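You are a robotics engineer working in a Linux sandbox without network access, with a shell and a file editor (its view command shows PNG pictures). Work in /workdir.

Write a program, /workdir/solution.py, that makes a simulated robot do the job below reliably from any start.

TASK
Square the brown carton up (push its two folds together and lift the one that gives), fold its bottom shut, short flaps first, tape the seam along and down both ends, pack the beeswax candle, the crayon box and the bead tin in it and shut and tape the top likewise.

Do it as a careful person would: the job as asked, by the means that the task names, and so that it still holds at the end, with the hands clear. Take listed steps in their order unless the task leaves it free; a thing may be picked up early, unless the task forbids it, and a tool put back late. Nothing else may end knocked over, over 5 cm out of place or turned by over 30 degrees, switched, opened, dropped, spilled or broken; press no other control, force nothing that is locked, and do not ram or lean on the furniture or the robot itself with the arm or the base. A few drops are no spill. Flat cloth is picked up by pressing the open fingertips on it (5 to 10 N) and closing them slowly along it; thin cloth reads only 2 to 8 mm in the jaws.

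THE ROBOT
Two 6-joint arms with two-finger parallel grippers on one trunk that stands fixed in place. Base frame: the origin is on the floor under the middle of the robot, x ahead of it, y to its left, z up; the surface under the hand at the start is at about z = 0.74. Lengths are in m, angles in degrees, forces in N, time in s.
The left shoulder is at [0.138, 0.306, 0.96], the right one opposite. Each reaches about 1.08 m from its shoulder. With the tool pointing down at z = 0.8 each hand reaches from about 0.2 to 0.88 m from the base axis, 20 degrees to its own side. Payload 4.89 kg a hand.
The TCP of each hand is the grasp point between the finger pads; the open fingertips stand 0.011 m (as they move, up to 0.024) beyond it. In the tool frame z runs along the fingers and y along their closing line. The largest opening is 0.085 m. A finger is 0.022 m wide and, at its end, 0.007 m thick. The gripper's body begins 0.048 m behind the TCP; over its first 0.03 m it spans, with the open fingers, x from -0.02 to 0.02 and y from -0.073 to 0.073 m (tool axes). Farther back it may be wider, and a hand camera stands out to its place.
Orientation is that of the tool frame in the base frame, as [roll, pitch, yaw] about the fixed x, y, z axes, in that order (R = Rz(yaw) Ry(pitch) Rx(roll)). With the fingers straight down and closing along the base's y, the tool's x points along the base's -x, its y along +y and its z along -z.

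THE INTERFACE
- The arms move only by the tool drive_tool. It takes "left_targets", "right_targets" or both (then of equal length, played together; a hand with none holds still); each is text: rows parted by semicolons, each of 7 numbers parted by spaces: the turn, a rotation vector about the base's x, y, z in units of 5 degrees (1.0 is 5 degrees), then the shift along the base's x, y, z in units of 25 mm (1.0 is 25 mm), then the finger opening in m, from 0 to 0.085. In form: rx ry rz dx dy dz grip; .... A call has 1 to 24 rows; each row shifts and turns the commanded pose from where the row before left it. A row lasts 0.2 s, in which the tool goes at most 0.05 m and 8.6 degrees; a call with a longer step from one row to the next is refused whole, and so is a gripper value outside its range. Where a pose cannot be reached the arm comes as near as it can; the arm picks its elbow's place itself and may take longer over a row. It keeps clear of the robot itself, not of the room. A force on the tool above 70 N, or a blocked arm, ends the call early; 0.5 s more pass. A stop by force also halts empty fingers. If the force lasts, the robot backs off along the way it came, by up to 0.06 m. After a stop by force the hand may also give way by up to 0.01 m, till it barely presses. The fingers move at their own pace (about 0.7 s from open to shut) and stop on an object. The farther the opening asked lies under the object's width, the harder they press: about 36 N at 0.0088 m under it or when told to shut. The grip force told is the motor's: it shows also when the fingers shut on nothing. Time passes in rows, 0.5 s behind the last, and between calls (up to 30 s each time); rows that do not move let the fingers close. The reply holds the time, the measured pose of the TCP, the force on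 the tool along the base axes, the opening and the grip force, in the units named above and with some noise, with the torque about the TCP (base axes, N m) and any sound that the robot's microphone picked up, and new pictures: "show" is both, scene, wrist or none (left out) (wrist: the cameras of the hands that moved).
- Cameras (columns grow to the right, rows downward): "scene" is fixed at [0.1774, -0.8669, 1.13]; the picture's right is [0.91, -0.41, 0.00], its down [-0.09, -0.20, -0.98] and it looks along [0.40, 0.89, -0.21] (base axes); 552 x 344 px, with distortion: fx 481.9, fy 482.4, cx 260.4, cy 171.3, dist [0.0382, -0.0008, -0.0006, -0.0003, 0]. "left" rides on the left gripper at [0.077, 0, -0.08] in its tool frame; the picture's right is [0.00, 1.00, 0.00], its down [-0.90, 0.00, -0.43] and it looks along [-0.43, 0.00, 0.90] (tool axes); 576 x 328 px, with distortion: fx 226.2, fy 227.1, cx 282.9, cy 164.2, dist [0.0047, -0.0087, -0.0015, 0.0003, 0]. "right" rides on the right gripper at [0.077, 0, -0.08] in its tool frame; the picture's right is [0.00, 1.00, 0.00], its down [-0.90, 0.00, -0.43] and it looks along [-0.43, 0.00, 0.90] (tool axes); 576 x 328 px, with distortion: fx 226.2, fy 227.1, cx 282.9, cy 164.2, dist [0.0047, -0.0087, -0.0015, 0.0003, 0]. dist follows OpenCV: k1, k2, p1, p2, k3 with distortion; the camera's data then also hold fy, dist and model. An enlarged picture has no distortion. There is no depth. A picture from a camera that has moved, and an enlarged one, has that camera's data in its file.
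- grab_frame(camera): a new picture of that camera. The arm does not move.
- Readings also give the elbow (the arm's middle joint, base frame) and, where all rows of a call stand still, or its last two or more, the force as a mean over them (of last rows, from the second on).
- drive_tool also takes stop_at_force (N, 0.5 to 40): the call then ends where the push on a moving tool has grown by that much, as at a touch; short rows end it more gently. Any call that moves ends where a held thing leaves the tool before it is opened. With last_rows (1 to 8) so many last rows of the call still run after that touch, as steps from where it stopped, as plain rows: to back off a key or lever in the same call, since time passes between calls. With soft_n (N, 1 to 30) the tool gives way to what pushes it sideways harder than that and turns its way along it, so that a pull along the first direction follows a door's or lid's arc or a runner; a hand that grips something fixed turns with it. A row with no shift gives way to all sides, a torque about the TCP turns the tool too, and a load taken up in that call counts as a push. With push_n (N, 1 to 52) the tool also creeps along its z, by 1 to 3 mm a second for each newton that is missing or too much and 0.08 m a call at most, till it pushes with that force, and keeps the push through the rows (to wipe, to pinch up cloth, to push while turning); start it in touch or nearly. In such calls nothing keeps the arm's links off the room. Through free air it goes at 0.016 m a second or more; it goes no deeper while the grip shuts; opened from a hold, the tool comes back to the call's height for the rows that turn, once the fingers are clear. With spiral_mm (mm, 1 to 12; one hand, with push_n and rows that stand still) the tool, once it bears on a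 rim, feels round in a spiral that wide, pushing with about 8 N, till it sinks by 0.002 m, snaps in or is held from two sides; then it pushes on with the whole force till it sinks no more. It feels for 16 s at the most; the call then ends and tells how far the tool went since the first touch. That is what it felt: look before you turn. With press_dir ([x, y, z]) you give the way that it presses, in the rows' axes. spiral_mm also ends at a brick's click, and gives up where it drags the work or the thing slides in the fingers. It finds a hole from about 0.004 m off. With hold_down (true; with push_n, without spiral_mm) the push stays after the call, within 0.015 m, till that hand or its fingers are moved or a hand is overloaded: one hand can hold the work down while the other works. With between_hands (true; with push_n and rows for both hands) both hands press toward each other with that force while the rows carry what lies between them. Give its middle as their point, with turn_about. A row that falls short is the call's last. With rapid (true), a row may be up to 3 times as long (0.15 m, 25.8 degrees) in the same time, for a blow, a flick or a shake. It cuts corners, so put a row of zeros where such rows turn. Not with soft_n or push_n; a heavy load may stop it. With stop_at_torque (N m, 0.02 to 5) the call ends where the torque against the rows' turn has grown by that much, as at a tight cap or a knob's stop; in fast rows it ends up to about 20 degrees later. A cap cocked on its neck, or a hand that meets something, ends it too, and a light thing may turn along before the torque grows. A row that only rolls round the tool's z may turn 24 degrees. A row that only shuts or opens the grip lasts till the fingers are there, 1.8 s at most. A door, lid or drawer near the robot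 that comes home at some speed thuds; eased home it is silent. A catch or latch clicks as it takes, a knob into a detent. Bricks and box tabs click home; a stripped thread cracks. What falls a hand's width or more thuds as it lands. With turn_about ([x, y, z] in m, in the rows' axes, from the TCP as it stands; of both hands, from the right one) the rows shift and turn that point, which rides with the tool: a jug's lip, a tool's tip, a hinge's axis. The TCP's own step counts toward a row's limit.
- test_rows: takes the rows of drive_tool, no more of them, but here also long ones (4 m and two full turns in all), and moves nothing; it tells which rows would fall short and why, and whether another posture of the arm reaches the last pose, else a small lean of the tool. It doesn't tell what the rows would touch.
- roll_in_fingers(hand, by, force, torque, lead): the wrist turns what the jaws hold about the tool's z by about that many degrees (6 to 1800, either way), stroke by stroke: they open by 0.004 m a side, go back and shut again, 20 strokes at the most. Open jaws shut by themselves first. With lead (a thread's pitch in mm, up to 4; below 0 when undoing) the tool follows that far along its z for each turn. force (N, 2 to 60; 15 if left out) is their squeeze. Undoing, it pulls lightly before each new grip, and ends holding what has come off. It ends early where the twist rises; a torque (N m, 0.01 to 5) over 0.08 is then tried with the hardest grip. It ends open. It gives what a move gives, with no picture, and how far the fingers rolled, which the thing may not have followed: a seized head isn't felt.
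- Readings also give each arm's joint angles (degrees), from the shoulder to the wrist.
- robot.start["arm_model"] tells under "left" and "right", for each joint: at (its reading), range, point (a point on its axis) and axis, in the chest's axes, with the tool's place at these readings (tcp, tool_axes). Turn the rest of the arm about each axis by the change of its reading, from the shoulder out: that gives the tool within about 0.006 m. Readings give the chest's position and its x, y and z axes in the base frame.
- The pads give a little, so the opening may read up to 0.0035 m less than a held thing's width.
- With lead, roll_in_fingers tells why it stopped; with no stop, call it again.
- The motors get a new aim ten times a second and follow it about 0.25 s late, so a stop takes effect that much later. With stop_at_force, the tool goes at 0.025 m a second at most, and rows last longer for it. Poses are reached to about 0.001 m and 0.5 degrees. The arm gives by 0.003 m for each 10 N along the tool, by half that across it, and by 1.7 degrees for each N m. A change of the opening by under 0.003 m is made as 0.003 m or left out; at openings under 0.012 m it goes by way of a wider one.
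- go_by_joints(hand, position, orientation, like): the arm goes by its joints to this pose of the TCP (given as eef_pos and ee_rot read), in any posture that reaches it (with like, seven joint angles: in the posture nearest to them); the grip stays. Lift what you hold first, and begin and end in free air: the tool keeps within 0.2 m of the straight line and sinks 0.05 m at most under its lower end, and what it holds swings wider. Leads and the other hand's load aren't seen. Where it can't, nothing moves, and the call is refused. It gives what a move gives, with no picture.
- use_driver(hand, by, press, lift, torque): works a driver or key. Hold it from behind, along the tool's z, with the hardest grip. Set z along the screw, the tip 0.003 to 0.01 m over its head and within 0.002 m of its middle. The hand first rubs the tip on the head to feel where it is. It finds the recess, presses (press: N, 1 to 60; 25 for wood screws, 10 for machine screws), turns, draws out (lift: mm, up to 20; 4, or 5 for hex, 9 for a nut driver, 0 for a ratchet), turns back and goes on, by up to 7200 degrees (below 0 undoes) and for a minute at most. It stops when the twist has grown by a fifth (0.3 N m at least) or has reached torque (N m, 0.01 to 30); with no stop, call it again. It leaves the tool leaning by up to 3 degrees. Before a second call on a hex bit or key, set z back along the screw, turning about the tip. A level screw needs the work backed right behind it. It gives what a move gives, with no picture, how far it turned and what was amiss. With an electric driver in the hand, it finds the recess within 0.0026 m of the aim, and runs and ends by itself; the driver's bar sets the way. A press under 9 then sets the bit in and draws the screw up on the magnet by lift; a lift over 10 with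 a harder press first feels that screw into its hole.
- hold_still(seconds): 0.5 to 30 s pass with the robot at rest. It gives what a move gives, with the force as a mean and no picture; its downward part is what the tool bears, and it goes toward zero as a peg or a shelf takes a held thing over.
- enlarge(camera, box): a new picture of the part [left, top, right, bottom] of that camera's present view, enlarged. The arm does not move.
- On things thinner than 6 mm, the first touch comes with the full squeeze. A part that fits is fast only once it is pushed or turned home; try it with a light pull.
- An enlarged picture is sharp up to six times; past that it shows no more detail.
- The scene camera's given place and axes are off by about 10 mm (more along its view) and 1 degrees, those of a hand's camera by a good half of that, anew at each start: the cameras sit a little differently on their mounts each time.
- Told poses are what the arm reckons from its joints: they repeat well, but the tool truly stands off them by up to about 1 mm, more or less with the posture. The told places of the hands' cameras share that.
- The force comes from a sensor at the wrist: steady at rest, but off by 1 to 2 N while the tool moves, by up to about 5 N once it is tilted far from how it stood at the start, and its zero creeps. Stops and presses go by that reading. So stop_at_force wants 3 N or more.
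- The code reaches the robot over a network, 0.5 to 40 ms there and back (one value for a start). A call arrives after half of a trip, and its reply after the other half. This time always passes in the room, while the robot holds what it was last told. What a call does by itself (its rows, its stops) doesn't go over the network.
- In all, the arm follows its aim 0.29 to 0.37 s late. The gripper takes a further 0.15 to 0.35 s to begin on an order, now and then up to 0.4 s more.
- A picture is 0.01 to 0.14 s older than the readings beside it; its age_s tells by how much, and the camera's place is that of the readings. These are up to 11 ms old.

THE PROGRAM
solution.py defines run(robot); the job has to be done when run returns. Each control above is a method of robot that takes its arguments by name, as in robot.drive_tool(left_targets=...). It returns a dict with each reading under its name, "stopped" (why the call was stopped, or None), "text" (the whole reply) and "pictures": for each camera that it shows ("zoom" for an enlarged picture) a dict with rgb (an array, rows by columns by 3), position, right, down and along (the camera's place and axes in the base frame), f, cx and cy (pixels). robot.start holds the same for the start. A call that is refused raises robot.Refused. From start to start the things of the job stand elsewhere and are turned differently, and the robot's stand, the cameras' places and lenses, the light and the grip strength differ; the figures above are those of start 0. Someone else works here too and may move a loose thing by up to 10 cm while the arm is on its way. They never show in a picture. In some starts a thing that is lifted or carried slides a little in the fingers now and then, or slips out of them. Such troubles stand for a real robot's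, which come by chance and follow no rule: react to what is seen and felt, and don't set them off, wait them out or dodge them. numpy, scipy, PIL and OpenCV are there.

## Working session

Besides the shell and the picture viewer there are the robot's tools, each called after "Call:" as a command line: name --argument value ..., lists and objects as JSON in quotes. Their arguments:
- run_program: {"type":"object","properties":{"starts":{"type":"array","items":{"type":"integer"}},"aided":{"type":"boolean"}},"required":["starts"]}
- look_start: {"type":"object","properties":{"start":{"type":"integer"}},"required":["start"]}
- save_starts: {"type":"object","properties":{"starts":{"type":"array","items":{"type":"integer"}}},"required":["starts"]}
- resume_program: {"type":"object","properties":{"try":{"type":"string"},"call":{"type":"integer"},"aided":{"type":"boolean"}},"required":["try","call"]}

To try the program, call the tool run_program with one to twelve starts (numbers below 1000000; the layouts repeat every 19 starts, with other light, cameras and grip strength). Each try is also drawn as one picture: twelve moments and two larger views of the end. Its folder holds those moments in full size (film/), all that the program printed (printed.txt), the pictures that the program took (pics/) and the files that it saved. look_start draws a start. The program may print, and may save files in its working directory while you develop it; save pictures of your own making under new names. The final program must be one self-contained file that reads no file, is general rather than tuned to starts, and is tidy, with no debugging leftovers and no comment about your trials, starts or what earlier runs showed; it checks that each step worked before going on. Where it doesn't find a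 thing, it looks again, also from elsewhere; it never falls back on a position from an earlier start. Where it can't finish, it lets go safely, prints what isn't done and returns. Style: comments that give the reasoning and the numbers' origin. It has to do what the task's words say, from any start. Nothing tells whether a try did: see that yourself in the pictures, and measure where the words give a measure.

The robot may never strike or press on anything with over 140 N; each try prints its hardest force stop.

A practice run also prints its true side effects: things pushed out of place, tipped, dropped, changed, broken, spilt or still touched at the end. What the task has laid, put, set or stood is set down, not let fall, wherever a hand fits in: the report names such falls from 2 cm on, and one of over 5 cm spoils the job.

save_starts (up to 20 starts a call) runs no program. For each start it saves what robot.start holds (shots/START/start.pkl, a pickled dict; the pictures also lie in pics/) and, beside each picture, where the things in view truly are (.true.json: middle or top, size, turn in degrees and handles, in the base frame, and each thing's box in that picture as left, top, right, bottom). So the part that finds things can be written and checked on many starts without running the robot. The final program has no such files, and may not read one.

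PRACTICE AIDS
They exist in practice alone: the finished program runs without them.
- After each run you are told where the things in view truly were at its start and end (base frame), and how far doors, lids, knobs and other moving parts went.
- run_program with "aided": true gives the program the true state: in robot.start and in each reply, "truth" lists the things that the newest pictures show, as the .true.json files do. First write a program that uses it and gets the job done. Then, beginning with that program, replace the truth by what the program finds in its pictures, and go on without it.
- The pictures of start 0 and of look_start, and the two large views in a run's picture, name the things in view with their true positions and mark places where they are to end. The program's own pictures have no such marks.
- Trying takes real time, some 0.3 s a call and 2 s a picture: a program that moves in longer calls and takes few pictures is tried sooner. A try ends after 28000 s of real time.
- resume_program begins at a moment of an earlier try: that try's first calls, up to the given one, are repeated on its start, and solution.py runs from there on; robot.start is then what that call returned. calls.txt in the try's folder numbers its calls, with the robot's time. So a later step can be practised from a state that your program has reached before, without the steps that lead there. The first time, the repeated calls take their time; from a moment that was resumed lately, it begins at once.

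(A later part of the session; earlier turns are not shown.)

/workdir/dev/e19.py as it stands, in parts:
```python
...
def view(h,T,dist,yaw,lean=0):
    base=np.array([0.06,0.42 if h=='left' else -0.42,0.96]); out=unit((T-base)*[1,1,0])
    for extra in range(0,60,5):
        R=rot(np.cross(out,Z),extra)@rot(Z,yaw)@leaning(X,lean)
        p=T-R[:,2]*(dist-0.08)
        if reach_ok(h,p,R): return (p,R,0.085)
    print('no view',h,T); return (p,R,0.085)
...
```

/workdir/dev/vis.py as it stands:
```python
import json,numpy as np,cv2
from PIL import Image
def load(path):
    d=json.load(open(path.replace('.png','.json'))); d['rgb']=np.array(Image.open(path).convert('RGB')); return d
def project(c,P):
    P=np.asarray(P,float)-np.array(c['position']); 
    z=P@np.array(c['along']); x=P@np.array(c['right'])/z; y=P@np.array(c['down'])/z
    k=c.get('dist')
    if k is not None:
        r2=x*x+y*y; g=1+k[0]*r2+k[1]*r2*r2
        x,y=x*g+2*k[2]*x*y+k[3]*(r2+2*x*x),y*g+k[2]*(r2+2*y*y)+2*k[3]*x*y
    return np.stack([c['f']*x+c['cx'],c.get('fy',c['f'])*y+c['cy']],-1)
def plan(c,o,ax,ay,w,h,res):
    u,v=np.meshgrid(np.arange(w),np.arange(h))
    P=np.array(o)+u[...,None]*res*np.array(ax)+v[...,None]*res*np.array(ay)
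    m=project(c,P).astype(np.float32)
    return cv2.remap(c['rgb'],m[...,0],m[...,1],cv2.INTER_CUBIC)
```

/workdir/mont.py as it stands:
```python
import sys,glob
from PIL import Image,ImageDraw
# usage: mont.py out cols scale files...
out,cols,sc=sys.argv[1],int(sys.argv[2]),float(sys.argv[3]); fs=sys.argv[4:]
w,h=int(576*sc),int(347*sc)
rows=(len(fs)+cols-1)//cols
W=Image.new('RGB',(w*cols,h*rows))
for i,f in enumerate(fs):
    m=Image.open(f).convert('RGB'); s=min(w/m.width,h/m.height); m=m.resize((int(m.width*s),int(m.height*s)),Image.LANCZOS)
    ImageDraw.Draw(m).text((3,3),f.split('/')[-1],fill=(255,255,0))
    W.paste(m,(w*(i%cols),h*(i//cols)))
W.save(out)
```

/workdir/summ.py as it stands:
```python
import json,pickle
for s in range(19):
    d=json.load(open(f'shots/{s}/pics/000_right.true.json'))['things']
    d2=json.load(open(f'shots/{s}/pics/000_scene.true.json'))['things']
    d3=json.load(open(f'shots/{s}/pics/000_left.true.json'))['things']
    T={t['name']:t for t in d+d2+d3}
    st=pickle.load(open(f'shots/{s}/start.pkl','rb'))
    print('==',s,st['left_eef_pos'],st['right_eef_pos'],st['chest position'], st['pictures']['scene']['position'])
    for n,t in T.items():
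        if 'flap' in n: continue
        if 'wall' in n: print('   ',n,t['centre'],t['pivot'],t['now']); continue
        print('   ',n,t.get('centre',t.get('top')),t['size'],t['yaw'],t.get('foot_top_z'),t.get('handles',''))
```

```bash
cd /workdir; ls runs/033*/; cat runs/033*/printed.txt | cut -c1-200
```

```text
runs/033_start12/:
calls.txt
film
film.png
pics
printed.txt
solution.py
survey.pkl

runs/033_start13/:
calls.txt
film
film.png
pics
printed.txt
solution.py
survey.pkl

runs/033_start2/:
calls.txt
film
film.png
pics
printed.txt
solution.py

runs/033_start3/:
calls.txt
film
film.png
pics
printed.txt
solution.py
survey.pkl

runs/033_start6/:
calls.txt
film
film.png
pics
printed.txt
solution.py

runs/033_start8/:
calls.txt
film
film.png
pics
printed.txt
solution.py
survey.pkl
[6 t=4.2]  |l p=0.5288,0.2925,1.0871 e=-0.6,0.5,0.1 a=0.3 F=-0.2,0.2,0.3 w=85.1 |r p=0.5723,-0.2236,1.0911 e=-0.4,-0.5,0.4 a=0.2 F=-0.6,-0.1,-0.2 w=85.1
[9 t=8.3]  |l p=0.5625,0.2444,1.0920 e=-0.6,0.9,-0.1 a=0.2 F=-0.1,0.7,0.2 w=85.1 |r p=0.5978,-0.1706,1.0959 e=-0.0,-0.9,0.0 a=0.3 F=-0.1,-0.8,-0.1 w=85.1
[12 t=10.6]  |l p=0.5584,0.4142,0.9833 e=-0.6,1.2,0.3 a=0.4 F=0.3,-0.8,0.2 w=85.1 |r p=0.6151,-0.2546,1.0089 e=0.1,-0.6,-0.1 a=0.3 F=-0.6,0.1,0.2 w=85.1
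[14 t=13.6]  |l p=0.5739,-0.0056,1.0428 e=-0.0,0.1,0.8 a=0.3 F=-0.5,0.5,0.0 w=85.1 |r p=0.6149,-0.2546,1.0088 e=-0.1,-0.6,-0.2 a=0.3 F=0.3,0.2,-0.2 w=85.1
[6 t=5.2]  |l p=0.8731,0.0965,1.0805 e=-0.5,-0.5,0.5 a=0.2 F=-0.1,1.6,-0.5 w=85.2 |r p=0.5626,-0.2987,1.0905 e=1.1,-0.9,-0.2 a=0.3 F=-0.2,-0.6,0.2 w=85.2
[9 t=9.2]  |l p=0.8318,0.0521,1.0805 e=0.2,-0.6,-0.1 a=0.1 F=0.1,0.9,-0.2 w=85.2 |r p=0.6197,-0.2820,1.0951 e=1.2,0.1,-0.8 a=0.2 F=-0.4,-0.2,0.1 w=85.2
[12 t=11.5]  |l p=0.9459,0.1449,0.9685 e=-0.2,-0.4,-1.2 a=0.4 F=-0.4,0.3,0.6 w=85.2 |r p=0.5465,-0.3575,1.0078 e=1.5,-0.5,-1.2 a=0.2 F=-0.2,0.3,0.0 w=85.2
[14 t=14.2]  |l p=0.7082,-0.1168,1.0366 e=0.3,0.1,-0.8 a=0.2 F=0.3,0.9,-0.6 w=85.2 |r p=0.5464,-0.3575,1.0078 e=1.4,-0.5,-1.2 a=0.1 F=0.1,-0.3,0.0 w=85.2
Traceback (most recent call last):
  File "solution.py", line 260, in run
    gun=np.array(b.truth['blue tape gun']['centre']); it=np.array(b.truth['crayon box']['centre'])
                 ~~~~~~~^^^^^^^^^^^^^^^^^
KeyError: 'blue tape gun'
[6 t=5.2]  |l p=0.7093,0.3483,1.0877 e=-0.2,1.5,0.7 a=0.3 F=-0.2,-0.4,-0.4 w=85.1 |r p=0.5973,-0.1518,1.0911 e=-0.3,0.3,0.4 a=0.4 F=0.6,-0.7,0.0 w=85.1
[9 t=9.9]  |l p=0.7276,0.2908,1.0927 e=0.5,0.4,0.6 a=0.2 F=0.0,0.6,-0.3 w=85.1 |r p=0.6370,-0.1090,1.0957 e=-0.6,-0.4,-0.2 a=0.5 F=0.1,-0.4,-0.3 w=85.1
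[12 t=12.2]  |l p=0.7864,0.4047,0.9833 e=0.4,0.7,0.3 a=0.1 F=-0.6,-0.1,-0.3 w=85.1 |r p=0.6416,-0.2384,1.0091 e=-0.4,-0.4,0.1 a=0.3 F=0.1,-0.4,-0.2 w=85.1
[14 t=15.6]  |l p=0.6521,0.1004,1.0425 e=1.3,1.6,0.5 a=0.1 F=-0.5,0.1,-0.5 w=85.1 |r p=0.6415,-0.2384,1.0088 e=-0.5,-0.4,-0.2 a=0.2 F=0.5,-0.2,-0.4 w=85.1
Traceback (most recent call last):
  File "solution.py", line 260, in run
    gun=np.array(b.truth['blue tape gun']['centre']); it=np.array(b.truth['crayon box']['centre'])
                 ~~~~~~~^^^^^^^^^^^^^^^^^
KeyError: 'blue tape gun'
[6 t=4.8]  |l p=0.7184,-0.1509,1.0681 e=0.4,0.5,-0.0 a=0.1 F=-0.9,0.6,1.2 w=85.1 |r p=0.4178,-0.5693,1.0901 e=-0.7,0.5,-0.6 a=0.1 F=-0.7,-0.6,0.2 w=85.1
[9 t=8.7]  |l p=0.7007,-0.2073,1.0807 e=-0.2,-0.5,0.2 a=0.3 F=0.3,0.8,0.3 w=85.1 |r p=0.4760,-0.5551,1.0950 e=0.4,-0.4,-0.9 a=0.2 F=-0.4,-1.3,-0.7 w=85.1
[12 t=10.9]  |l p=0.8338,-0.1245,0.9697 e=0.3,0.2,-0.0 a=0.3 F=-0.5,1.2,1.1 w=85.1 |r p=0.4321,-0.6283,1.0073 e=0.1,-0.3,-1.7 a=0.5 F=-1.1,-0.3,0.2 w=85.1
[14 t=13.6]  |l p=0.5361,-0.3591,1.0312 e=0.7,-0.4,-0.6 a=0.3 F=0.0,0.4,0.9 w=85.1 |r p=0.4320,-0.6286,1.0073 e=0.0,-0.6,-1.7 a=0.2 F=-0.9,-0.2,-0.1 w=85.1
```

```bash
cd /workdir; ls runs/033_start6/pics; python mont.py /tmp/m.png 3 0.9 runs/033_start6/pics/00[1-9]*right.png runs/033_start6/pics/00[1-9]*left.png shots/6/pics/000_scene.png runs/033_start2/pics/00[1-9]*right.png runs/033_start2/pics/00[1-9]*left.png shots/2/pics/000_scene.png shots/5/pics/000_right.png shots/5/pics/000_scene.png shots/10/pics/000_scene.png; python summ.py | grep -E "==|gun|leaflet" | cut -c1-150
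```

```text
000_left.json
000_left.png
000_right.json
000_right.png
000_scene.json
000_scene.png
002_left.json
002_left.png
003_right.json
003_right.png
== 0 [0.4594, 0.5288, 1.0033] [0.5611, 0.0082, 1.0733] [0.0002, -0.0, 0.9601] [ 0.1774 -0.8669  1.13  ]
    blue tape gun [0.707, -0.202, 0.769] [0.307, 0.125, 0.058] -1.0 [0.74, 0.798] [[0.613, -0.218, 0.769]]
== 1 [0.4783, 0.4983, 1.0902] [0.4696, 0.0669, 0.9852] [0.0001, -0.0001, 0.9598] [0.0798 1.2384 1.0977]
    blue tape gun [0.645, -0.188, 0.769] [0.307, 0.125, 0.058] -8.0 [0.74, 0.798] [[0.55, -0.193, 0.769]]
== 2 [0.4656, 0.3763, 1.0661] [0.5601, 0.002, 1.0454] [-0.0, 0.0001, 0.96] [ 0.2478 -0.6112  1.1858]
== 3 [0.5018, 0.4371, 1.0551] [0.5593, 0.0354, 0.9877] [0.0001, 0.0001, 0.9602] [0.2834 0.8623 1.0362]
    blue tape gun [0.642, -0.238, 0.769] [0.307, 0.125, 0.058] -13.0 [0.74, 0.798] [[0.547, -0.233, 0.769]]
== 4 [0.5358, 0.5275, 1.0189] [0.5588, -0.0452, 1.0165] [0.0, -0.0, 0.9601] [ 0.1438 -0.4892  1.0646]
    blue tape gun [0.677, -0.279, 0.769] [0.307, 0.125, 0.058] 0.0 [0.74, 0.798] [[0.584, -0.297, 0.769]]
== 5 [0.5556, 0.4776, 1.0631] [0.5601, 0.0152, 0.9857] [-0.0001, -0.0, 0.9601] [ 0.2852 -0.5172  1.2544]
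== 6 [0.4114, 0.5902, 0.9775] [0.559, 0.0376, 1.0452] [0.0002, 0.0001, 0.9599] [ 0.1205 -0.4934  1.1405]
== 7 [0.5445, 0.535, 1.0098] [0.6479, -0.0648, 0.9804] [0.0002, 0.0, 0.9601] [ 0.3712 -0.5809  1.0813]
    blue tape gun [0.624, -0.254, 0.769] [0.307, 0.125, 0.058] -7.0 [0.74, 0.798] [[0.53, -0.261, 0.769]]
== 8 [0.5996, 0.0461, 1.0257] [0.4883, -0.5458, 1.0238] [0.0001, 0.0001, 0.9601] [-0.1063 -0.6185  1.0521]
    blue tape gun [0.432, -0.628, 0.769] [0.307, 0.125, 0.058] -48.0 [0.74, 0.798] [[0.357, -0.57, 0.769]]
== 9 [0.4947, 0.488, 1.0122] [0.5603, -0.0199, 1.0203] [-0.0001, -0.0001, 0.9601] [ 0.0365 -0.6782  1.2298]
    blue tape gun [0.725, -0.229, 0.769] [0.307, 0.125, 0.058] -1.0 [0.74, 0.798] [[0.632, -0.245, 0.769]]
== 10 [0.4941, 0.3428, 0.9772] [0.5602, -0.0191, 1.0415] [-0.0, -0.0001, 0.96] [-0.0516 -1.1373  1.5328]
== 11 [0.4754, 0.5342, 1.0725] [0.5602, 0.0208, 1.036] [0.0001, 0.0001, 0.9601] [ 0.1386 -0.7616  1.3262]
    blue tape gun [0.613, -0.218, 0.769] [0.307, 0.125, 0.058] -2.0 [0.74, 0.798] [[0.519, -0.233, 0.769]]
== 12 [0.45, 0.457, 1.0796] [0.5599, -0.0272, 1.004] [-0.0001, 0.0, 0.96] [-0.0642  0.6101  1.2439]
    blue tape gun [0.615, -0.254, 0.769] [0.307, 0.125, 0.058] 5.0 [0.74, 0.798] [[0.523, -0.28, 0.769]]
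    leaflet [0.878, 0.19, 0.873] [0.42, 0.193, 0.265] -70.0 [0.74, 1.005] 
== 13 [0.6747, 0.3277, 1.0135] [0.5244, -0.1975, 0.9931] [0.0, -0.0001, 0.9599] [-0.0453  0.0966  1.0428]
    blue tape gun [0.545, -0.357, 0.769] [0.307, 0.125, 0.058] -46.0 [0.74, 0.798] [[0.467, -0.302, 0.769]]
== 14 [0.5795, 0.5383, 1.0373] [0.5602, -0.0231, 1.0195] [0.0001, -0.0001, 0.9601] [0.1951 0.9149 1.1177]
    blue tape gun [0.669, -0.248, 0.769] [0.307, 0.125, 0.058] -11.0 [0.74, 0.798] [[0.574, -0.248, 0.769]]
== 15 [0.5348, 0.5564, 1.0793] [0.5604, 0.0153, 1.0791] [-0.0001, 0.0001, 0.96] [ 0.3539 -0.5955  1.2037]
== 16 [0.3949, 0.5316, 1.0381] [0.4687, 0.0719, 1.0826] [0.0, 0.0001, 0.9601] [-0.0869  1.1695  1.2683]
    blue tape gun [0.59, -0.158, 0.769] [0.307, 0.125, 0.058] -9.0 [0.74, 0.798] [[0.495, -0.16, 0.769]]
== 17 [0.4462, 0.4323, 1.0388] [0.5598, -0.0382, 1.0399] [0.0, -0.0001, 0.9599] [0.0647 1.1328 1.3793]
    blue tape gun [0.713, -0.176, 0.769] [0.307, 0.125, 0.058] 6.0 [0.74, 0.798] [[0.622, -0.203, 0.769]]
== 18 [0.4626, 0.4378, 1.0666] [0.5604, -0.0181, 1.0389] [-0.0001, -0.0001, 0.9599] [ 0.3726 -0.9404  1.3263]
    blue tape gun [0.637, -0.218, 0.769] [0.307, 0.125, 0.058] -15.0 [0.74, 0.798] [[0.542, -0.21, 0.769]]
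```

View /tmp/m.png

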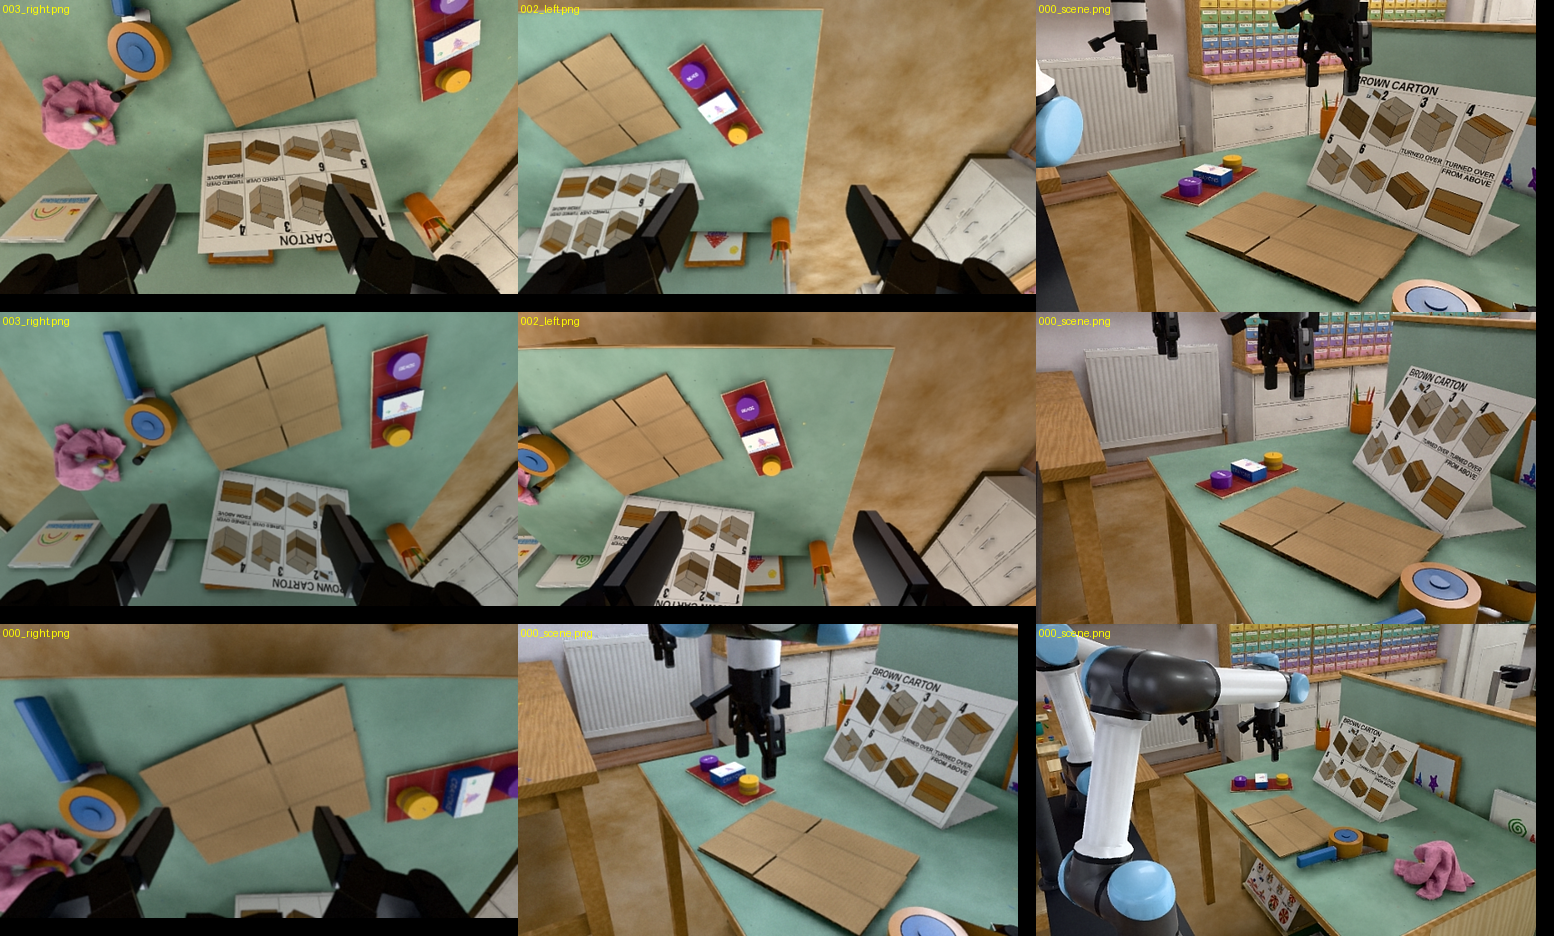

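```bash
cd /workdir; cat > /tmp/c.py <<'EOF'
import pickle,numpy as np
from scipy.spatial.transform import Rotation as Rot
np.set_printoptions(precision=3,suppress=True,linewidth=160)
for s in range(19):
    d=pickle.load(open(f'shots/{s}/start.pkl','rb')); o=str(s)
    for h in ('left','right'):
        c=d['pictures'][h]; R=Rot.from_euler('xyz',d[h+'_ee_rot'],degrees=True).as_matrix(); p=np.array(d[h+'_eef_pos'])
        al=R.T@c['along']
        o+=f" | {R.T@(c['position']-p)} tilt {np.degrees(np.arctan2(-al[0],al[2])):.0f} f={c['f']:.0f} {c['rgb'].shape[:2]} k1={c['dist'][0]:.3f} {c['model'][:6]}"
    print(o)
EOF
python /tmp/c.py
```

```text
0 | [ 0.077  0.    -0.08 ] tilt 25 f=226 (328, 576) k1=0.005 radial | [ 0.077 -0.    -0.081] tilt 25 f=226 (328, 576) k1=0.005 radial
1 | [ 0.077 -0.    -0.08 ] tilt 26 f=226 (328, 576) k1=0.005 radial | [ 0.076  0.    -0.08 ] tilt 26 f=226 (328, 576) k1=0.005 radial
2 | [ 0.077 -0.    -0.08 ] tilt 25 f=226 (328, 576) k1=0.005 radial | [ 0.076 -0.    -0.081] tilt 25 f=226 (328, 576) k1=0.005 radial
3 | [ 0.077 -0.    -0.08 ] tilt 26 f=226 (328, 576) k1=0.005 radial | [ 0.077 -0.001 -0.08 ] tilt 26 f=226 (328, 576) k1=0.005 radial
4 | [ 0.077  0.    -0.08 ] tilt 25 f=226 (328, 576) k1=0.005 radial | [ 0.077  0.    -0.08 ] tilt 25 f=226 (328, 576) k1=0.005 radial
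5 | [ 0.078 -0.001 -0.079] tilt 26 f=226 (328, 576) k1=0.005 radial | [ 0.077 -0.    -0.08 ] tilt 26 f=226 (328, 576) k1=0.005 radial
6 | [ 0.078  0.    -0.08 ] tilt 25 f=226 (328, 576) k1=0.005 radial | [ 0.077  0.    -0.081] tilt 25 f=226 (328, 576) k1=0.005 radial
7 | [ 0.077 -0.    -0.08 ] tilt 25 f=226 (328, 576) k1=0.005 radial | [ 0.076 -0.    -0.08 ] tilt 25 f=226 (328, 576) k1=0.005 radial
8 | [ 0.077 -0.    -0.08 ] tilt 25 f=226 (328, 576) k1=0.005 radial | [ 0.077 -0.    -0.081] tilt 25 f=226 (328, 576) k1=0.005 radial
9 | [ 0.077  0.    -0.08 ] tilt 25 f=226 (328, 576) k1=0.005 radial | [ 0.078 -0.    -0.081] tilt 26 f=226 (328, 576) k1=0.005 radial
10 | [ 0.077  0.    -0.08 ] tilt 26 f=226 (328, 576) k1=0.005 radial | [ 0.077  0.    -0.081] tilt 26 f=226 (328, 576) k1=0.005 radial
11 | [ 0.077  0.    -0.08 ] tilt 26 f=226 (328, 576) k1=0.005 radial | [ 0.077  0.001 -0.081] tilt 26 f=226 (328, 576) k1=0.005 radial
12 | [ 0.077  0.    -0.08 ] tilt 26 f=226 (328, 576) k1=0.005 radial | [ 0.077  0.    -0.081] tilt 26 f=226 (328, 576) k1=0.005 radial
13 | [ 0.077 -0.    -0.08 ] tilt 25 f=226 (328, 576) k1=0.005 radial | [ 0.077 -0.    -0.08 ] tilt 26 f=226 (328, 576) k1=0.005 radial
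14 | [ 0.077  0.    -0.08 ] tilt 25 f=226 (328, 576) k1=0.005 radial | [ 0.077  0.    -0.08 ] tilt 25 f=226 (328, 576) k1=0.005 radial
15 | [ 0.077 -0.    -0.08 ] tilt 25 f=226 (328, 576) k1=0.005 radial | [ 0.077 -0.    -0.081] tilt 25 f=226 (328, 576) k1=0.005 radial
16 | [ 0.077  0.    -0.08 ] tilt 26 f=226 (328, 576) k1=0.005 radial | [ 0.077 -0.    -0.081] tilt 26 f=226 (328, 576) k1=0.005 radial
17 | [ 0.077 -0.    -0.08 ] tilt 26 f=226 (328, 576) k1=0.005 radial | [ 0.077  0.    -0.08 ] tilt 26 f=226 (328, 576) k1=0.005 radial
18 | [ 0.077  0.    -0.08 ] tilt 26 f=226 (328, 576) k1=0.005 radial | [ 0.077  0.    -0.08 ] tilt 26 f=226 (328, 576) k1=0.005 radial
```

```bash
cd /workdir; cat runs/033_start2/pics/002_left.json | tr -d ' \n'; echo; cat runs/033_start6/pics/002_left.json | tr -d ' \n'; echo; cat > /tmp/c.py <<'EOF'
from PIL import Image, ImageDraw
W=Image.new('RGB',(4*400,10*165))
for s in range(19):
    for j,h in enumerate(('left','right')):
        m=Image.open(f'shots/{s}/pics/000_{h}.png').crop((88,163,488,328)).point(lambda v:int(255*(v/255)**0.6))
        ImageDraw.Draw(m).text((3,3),f'{s}{h}',fill=(255,0,0))
        W.paste(m,(400*((s%2)*2+j),165*(s//2)))
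W.save('/tmp/m.png')
EOF
python /tmp/c.py
```

```text
{"position":[0.3759,0.3759,1.2353],"right":[-0.0041,1.0,-0.0022],"down":[0.8155,0.0046,0.5787],"along":[0.5787,0.0005,-0.8155],"f":226.2,"cx":282.9,"cy":164.2,"fy":227.1,"dist":[0.0047,-0.0087,-0.0015,0.0003,0],"model":"radial","age_s":0.029}
{"position":[0.3214,0.5904,1.2361],"right":[0.0009,1.0,0.0008],"down":[0.8174,-0.0012,0.576],"along":[0.576,0.0001,-0.8174],"f":226.2,"cx":282.9,"cy":164.2,"fy":227.1,"dist":[0.0047,-0.0087,-0.0015,0.0003,0],"model":"radial","age_s":0.023}
```

View /tmp/m.png

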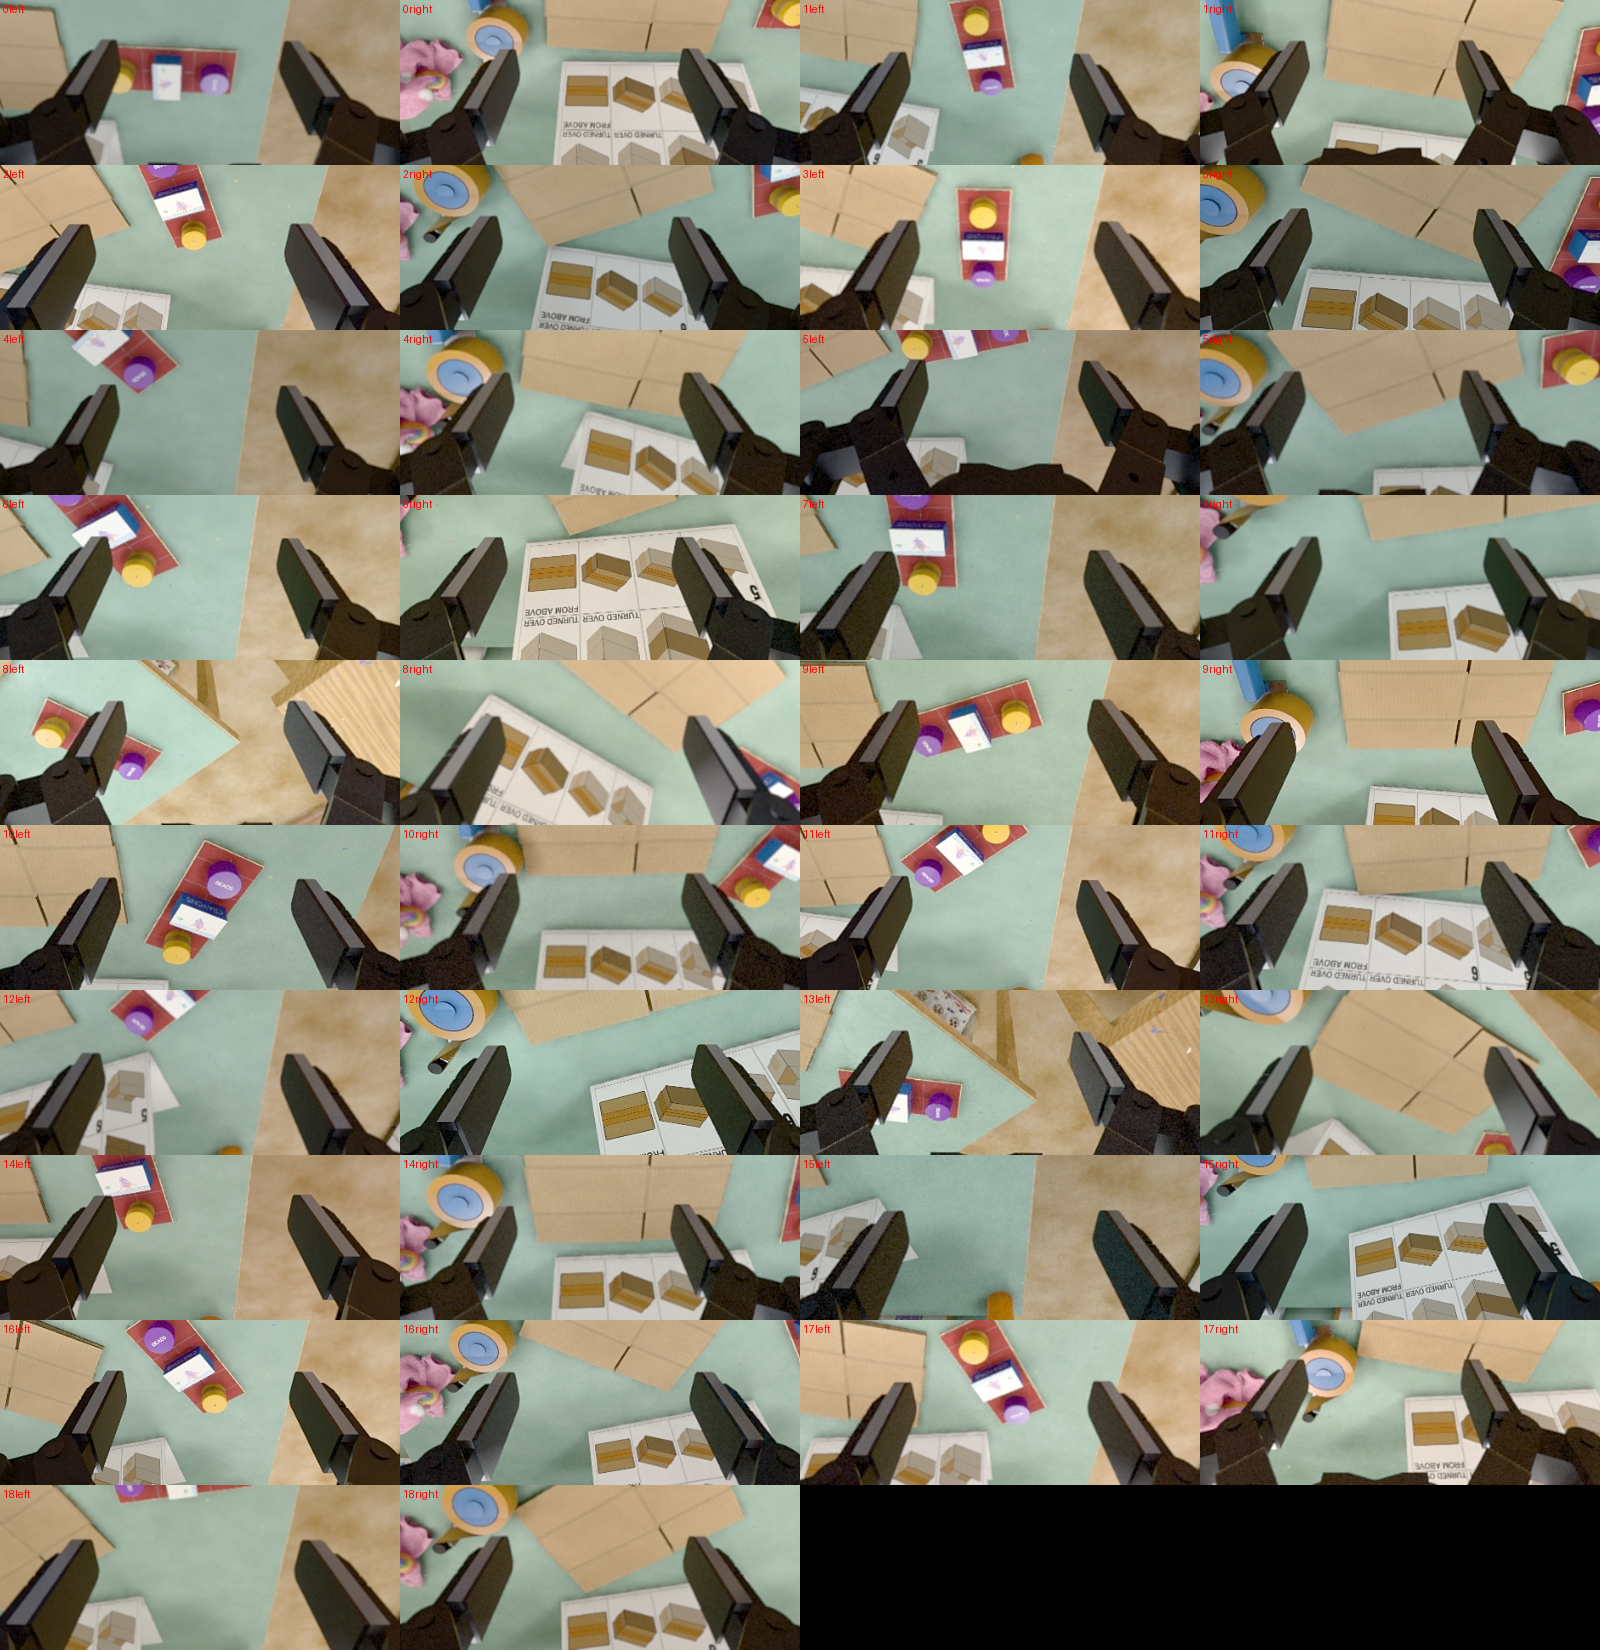

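```bash
cd /workdir; cat > dev/ba.py <<'EOF'
import pickle,sys,numpy as np,cv2,itertools,time
from scipy.spatial.transform import Rotation as Rot
from scipy.optimize import least_squares
np.set_printoptions(precision=2,suppress=True,linewidth=160)
def K(c): return np.array([[c['f'],0,c['cx']],[0,c.get('fy',c['f']),c['cy']],[0,0,1]])
def feats(c):
    g=cv2.cvtColor(c['rgb'],cv2.COLOR_RGB2GRAY)
    g=np.uint8(np.clip(g*(140/np.median(g)),0,255))
    kp,d=cv2.SIFT_create(2500,contrastThreshold=0.015,enable_precise_upscale=True).detectAndCompute(g,None)
    px=np.array([k.pt for k in kp]); n=cv2.undistortPoints(px[:,None],K(c),np.array(c['dist'],float))[:,0]
    r=np.c_[n,np.ones(len(n))]; d=np.sqrt(d/d.sum(1,keepdims=True))
    return px,r/np.linalg.norm(r,axis=1,keepdims=True),d
def pose(c,x):
    R=np.column_stack([c['right'],c['down'],c['along']])
    return c['position']+R@x[:3],R@Rot.from_rotvec(x[3:6]).as_matrix()
def tri(p1,r1,p2,r2):
    n=np.cross(r1,r2); nn=(n*n).sum(1); b=p2-p1
    t1=(np.cross(b,r2)*n).sum(1)/nn; t2=(np.cross(b,r1)*n).sum(1)/nn
    # angular miss
    e=(n@b)/np.sqrt((np.cross(b,r1)**2).sum(1)+(np.cross(b,r2)**2).sum(1))
    return (p1+t1[:,None]*r1+p2+t2[:,None]*r2)/2,t1,t2,e
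def calib(cs,verbose=False):
    F=[c.setdefault('F',None) or feats(c) for c in cs]
    for c,f in zip(cs,F): c['F']=f
    M=[]
    for i,j in itertools.combinations(range(len(cs)),2):
        m=cv2.BFMatcher().knnMatch(F[i][2],F[j][2],k=2)
        m=np.array([(a.queryIdx,a.trainIdx) for a,b in m if a.distance<0.8*b.distance])
        if len(m): M.append((i,j,F[i][1][m[:,0]],F[j][1][m[:,1]]))
    def ev(x):
        P=[pose(c,x) for c in cs]
        o=[tri(P[i][0],a@P[i][1].T,P[j][0],b@P[j][1].T) for i,j,a,b in M]
        return [np.concatenate(k) for k in zip(*o)]
    x=np.zeros(6); sig=np.array([.006,.006,.012,.012,.012,.012])
    for gate in (12,5,2,1.2):
        P,t1,t2,e=ev(x); ok=(abs(e)*226<gate)&(t1>0.2)&(t2>0.2)
        s=least_squares(lambda x:np.r_[ev(x)[3][ok]*226/0.3,x/sig],x,loss='cauchy',f_scale=gate,x_scale=sig); x=s.x
    P,t1,t2,e=ev(x); cov=np.sqrt(np.diag(np.linalg.inv(s.jac.T@s.jac)))
    return x,ok.sum(),np.std(e[ok])*226,cov,P[ok]
def show(x): return '%s mm %s deg'%(x[:3]*1000,np.degrees(x[3:]))
if __name__=='__main__':
  for f in sys.argv[1:]:
    D=pickle.load(open(f,'rb'))
    for h in ('left','right'):
        cs=[c for c in D['pics'] if c['cam']==h]
        for tags in (None,('start','high','v2','v3'),('high','v2','near'),('high','v3','near')):
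            t=time.time(); x,n,sd,cov,P=calib([c for c in cs if tags is None or c['tag'] in tags])
            z=P[:,2]; z=z[(z>.72)&(z<.76)]
            print(f[-14:-11],h,show(x),n,'%.2f'%sd,'sd',show(cov),'z',np.percentile(z,[15,50,85])*1000 if len(z) else '', '%.1fs'%(time.time()-t))
EOF
python dev/ba.py runs/033_start{3,8,12,13}/survey.pkl
```

```text
rt3 left [-5.55 -2.34  7.17] mm [ 0.12 -0.3  -0.39] deg 561 0.38 sd [0.25 0.53 1.04] mm [0.04 0.03 0.02] deg z [740.21 748.32 753.78] 1.7s
rt3 left [-4.88 -2.15  7.11] mm [ 0.11 -0.38 -0.35] deg 241 0.39 sd [0.44 1.05 1.93] mm [0.07 0.05 0.05] deg z [740.13 748.05 754.12] 0.3s
rt3 left [-4.69  0.79  1.22] mm [ 0.06 -0.32 -0.4 ] deg 143 0.34 sd [1.16 2.66 5.54] mm [0.11 0.06 0.13] deg z [746.9  751.07 758.  ] 0.1s
rt3 left [-6.28 -1.98  7.55] mm [ 0.22 -0.2  -0.3 ] deg 87 0.40 sd [0.81 1.9  5.57] mm [0.12 0.12 0.37] deg z [738.02 746.33 752.32] 0.2s
rt3 right [ 2.94  2.53 -1.37] mm [ 0.28 -0.24 -0.12] deg 299 0.37 sd [0.43 0.52 1.14] mm [0.05 0.05 0.04] deg z [744.38 751.16 754.21] 0.7s
rt3 right [3.   2.1  0.36] mm [ 0.33 -0.24 -0.14] deg 188 0.40 sd [0.8  0.67 1.5 ] mm [0.07 0.1  0.1 ] deg z [742.61 749.73 752.79] 0.2s
rt3 right [ 2.52 -0.6   1.56] mm [ 0.19 -0.19  0.07] deg 102 0.38 sd [1.79 3.95 6.75] mm [0.17 0.19 0.22] deg z [737.48 746.62 753.14] 0.1s
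rt3 right [3.37 1.41 1.17] mm [ 0.26 -0.34 -0.07] deg 100 0.38 sd [1.05 3.63 7.28] mm [0.12 0.14 0.23] deg z [743.86 749.54 756.82] 0.1s
rt8 left [-6.04  1.99 -5.13] mm [-0.25  0.33  0.09] deg 686 0.36 sd [0.33 0.42 0.63] mm [0.03 0.03 0.02] deg z [744.51 751.92 758.2 ] 1.8s
rt8 left [-5.41  2.2  -3.16] mm [-0.07  0.29  0.03] deg 393 0.35 sd [0.47 0.57 1.04] mm [0.08 0.05 0.04] deg z [742.58 752.33 757.99] 0.5s
rt8 left [-6.82  3.05 -6.17] mm [-0.24  0.39  0.1 ] deg 102 0.41 sd [1.6  5.31 6.9 ] mm [0.12 0.07 0.17] deg z [745.58 748.66 756.94] 0.2s
rt8 left [-6.31 -1.37  3.04] mm [-0.15  0.22 -0.04] deg 170 0.32 sd [0.48 2.63 3.97] mm [0.09 0.08 0.07] deg z [732.53 742.27 756.41] 0.2s
rt8 right [ 1.6  -1.91 10.79] mm [ 0.08 -0.28  0.07] deg 749 0.38 sd [0.28 0.43 0.82] mm [0.04 0.04 0.05] deg z [738.92 748.51 754.19] 0.8s
rt8 right [ 2.15 -1.46 10.93] mm [ 0.07 -0.45  0.38] deg 484 0.37 sd [0.41 0.49 0.97] mm [0.05 0.07 0.09] deg z [739.85 748.34 754.64] 0.2s
rt8 right [1.41 0.57 7.64] mm [ 0.18 -0.45  0.25] deg 270 0.37 sd [1.69 4.21 7.88] mm [0.1  0.19 0.18] deg z [743.4  752.26 757.66] 0.2s
rt8 right [-0.32  4.96  0.47] mm [ 0.09  0.09 -0.51] deg 168 0.37 sd [0.98 2.88 4.69] mm [0.07 0.17 0.23] deg z [747.82 756.   758.2 ] 0.2s
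t12 left [ 0.51 -6.22  8.99] mm [ 0.14  0.16 -0.13] deg 653 0.39 sd [0.3  0.44 0.97] mm [0.04 0.04 0.02] deg z [738.22 745.88 753.5 ] 1.1s
t12 left [ 1.38 -5.68 10.06] mm [ 0.25  0.08 -0.21] deg 336 0.39 sd [0.68 0.79 1.28] mm [0.08 0.09 0.1 ] deg z [737.26 745.52 754.01] 0.3s
t12 left [-1.55 -9.86 15.58] mm [ 0.28  0.14 -0.03] deg 165 0.38 sd [1.2  1.93 4.48] mm [0.13 0.15 0.27] deg z [733.36 741.54 750.87] 0.1s
t12 left [ 1.37 -7.91 11.46] mm [0.15 0.11 0.16] deg 128 0.39 sd [1.43 1.36 3.57] mm [0.13 0.15 0.41] deg z [737.35 742.45 748.61] 0.3s
t12 right [-2.9  -2.4  12.99] mm [-0.47  0.2   0.27] deg 349 0.36 sd [0.35 0.44 1.17] mm [0.05 0.04 0.04] deg z [741.95 750.09 754.97] 0.7s
t12 right [-2.6  -2.27 12.42] mm [-0.51  0.16  0.3 ] deg 231 0.36 sd [0.87 0.67 1.43] mm [0.07 0.13 0.15] deg z [741.51 749.78 755.84] 0.2s
t12 right [-2.52 -3.95 16.07] mm [-0.48  0.09  0.43] deg 107 0.35 sd [1.61 4.11 6.67] mm [0.09 0.22 0.27] deg z [731.6  746.39 749.46] 0.1s
t12 right [-2.6  -4.44 17.08] mm [-0.43  0.15  0.43] deg 150 0.36 sd [1.18 3.49 6.77] mm [0.09 0.17 0.26] deg z [741.25 745.9  753.01] 0.1s
t13 left [ 2.51  3.35 -4.11] mm [ 0.42 -0.1  -0.45] deg 454 0.40 sd [0.31 0.53 0.73] mm [0.04 0.03 0.02] deg z [740.62 750.42 756.3 ] 1.4s
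t13 left [ 2.85  3.96 -5.23] mm [ 0.39 -0.16 -0.41] deg 260 0.38 sd [0.5  0.78 1.3 ] mm [0.08 0.05 0.05] deg z [741.69 752.28 757.49] 0.3s
t13 left [ 0.18 -6.15  7.16] mm [ 0.38  0.14 -0.88] deg 69 0.43 sd [2.02 5.53 6.26] mm [0.13 0.12 0.2 ] deg z [734.59 741.37 757.98] 0.2s
t13 left [ 2.87  2.65 -0.64] mm [ 0.27 -0.11 -0.32] deg 144 0.40 sd [0.74 2.99 5.17] mm [0.1  0.07 0.11] deg z [737.49 747.78 752.16] 0.2s
t13 right [-2.37 -1.74  4.88] mm [ 0.21  0.21 -0.48] deg 533 0.37 sd [0.31 0.47 0.92] mm [0.04 0.04 0.04] deg z [742.39 751.08 756.18] 0.7s
t13 right [-2.88 -1.34  4.19] mm [ 0.18  0.26 -0.49] deg 378 0.37 sd [0.55 0.75 1.4 ] mm [0.06 0.06 0.08] deg z [743.31 751.87 755.81] 0.2s
t13 right [-1.23 -1.04  5.94] mm [ 0.3   0.18 -0.66] deg 257 0.31 sd [1.28 4.39 7.42] mm [0.11 0.1  0.19] deg z [733.62 750.3  756.87] 0.2s
t13 right [-2.92  0.1   1.51] mm [ 0.22  0.29 -0.64] deg 115 0.36 sd [1.02 3.66 6.51] mm [0.07 0.15 0.25] deg z [745.5  755.67 758.14] 0.2s
```

```bash
cd /workdir
cat > /tmp/c.py <<'EOF'
import sys; sys.path.insert(0,'dev')
import pickle,numpy as np,json,cv2
from vis import *
import matplotlib; matplotlib.use('Agg'); import matplotlib.pyplot as plt
fig,ax=plt.subplots(1,3,figsize=(20,7))
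for s in range(19):
    d=pickle.load(open(f'shots/{s}/start.pkl','rb'))
    for h in ('left','right'):
        c=d['pictures'][h]; im=cv2.GaussianBlur(c['rgb'].astype(np.float32),(0,0),1)
        L=np.log(im+8); g=(L[...,1]-L[...,0]>0.12)&(L[...,1]-L[...,2]>-0.05)&(im[...,1]>50)
        t=np.median(L[g],0); ax[0].plot(t[0]-t[1],t[2]-t[1],'g.'); ax[0].text(t[0]-t[1],t[2]-t[1],'%d'%np.exp(t[1]))
        N=(L-t)[::3,::3].reshape(-1,3); col=np.clip(np.exp(N+np.log([110,160,140]))/255,0,1)
        k=np.random.rand(len(N))<np.where((abs(N[:,0]-N[:,1])<.1)&(abs(N[:,2]-N[:,1])<.1),.02,.25); k&=N.max(1)>-0.9
        ax[1].scatter((N[:,0]-N[:,1])[k],(N[:,2]-N[:,1])[k],c=col[k],s=2)
        ax[2].scatter((N[:,0]-N[:,2])[k],(N[:,1])[k],c=col[k],s=2)
for a in ax: a.grid(); a.set_facecolor((.8,.8,.8))
plt.tight_layout(); plt.savefig('/tmp/m.png',dpi=80)
EOF
python /tmp/c.py
```

```text
Traceback (most recent call last):
  File "/tmp/c.py", line 4, in <module>
    import matplotlib; matplotlib.use('Agg'); import matplotlib.pyplot as plt
    ^^^^^^^^^^^^^^^^^
ModuleNotFoundError: No module named 'matplotlib'
```

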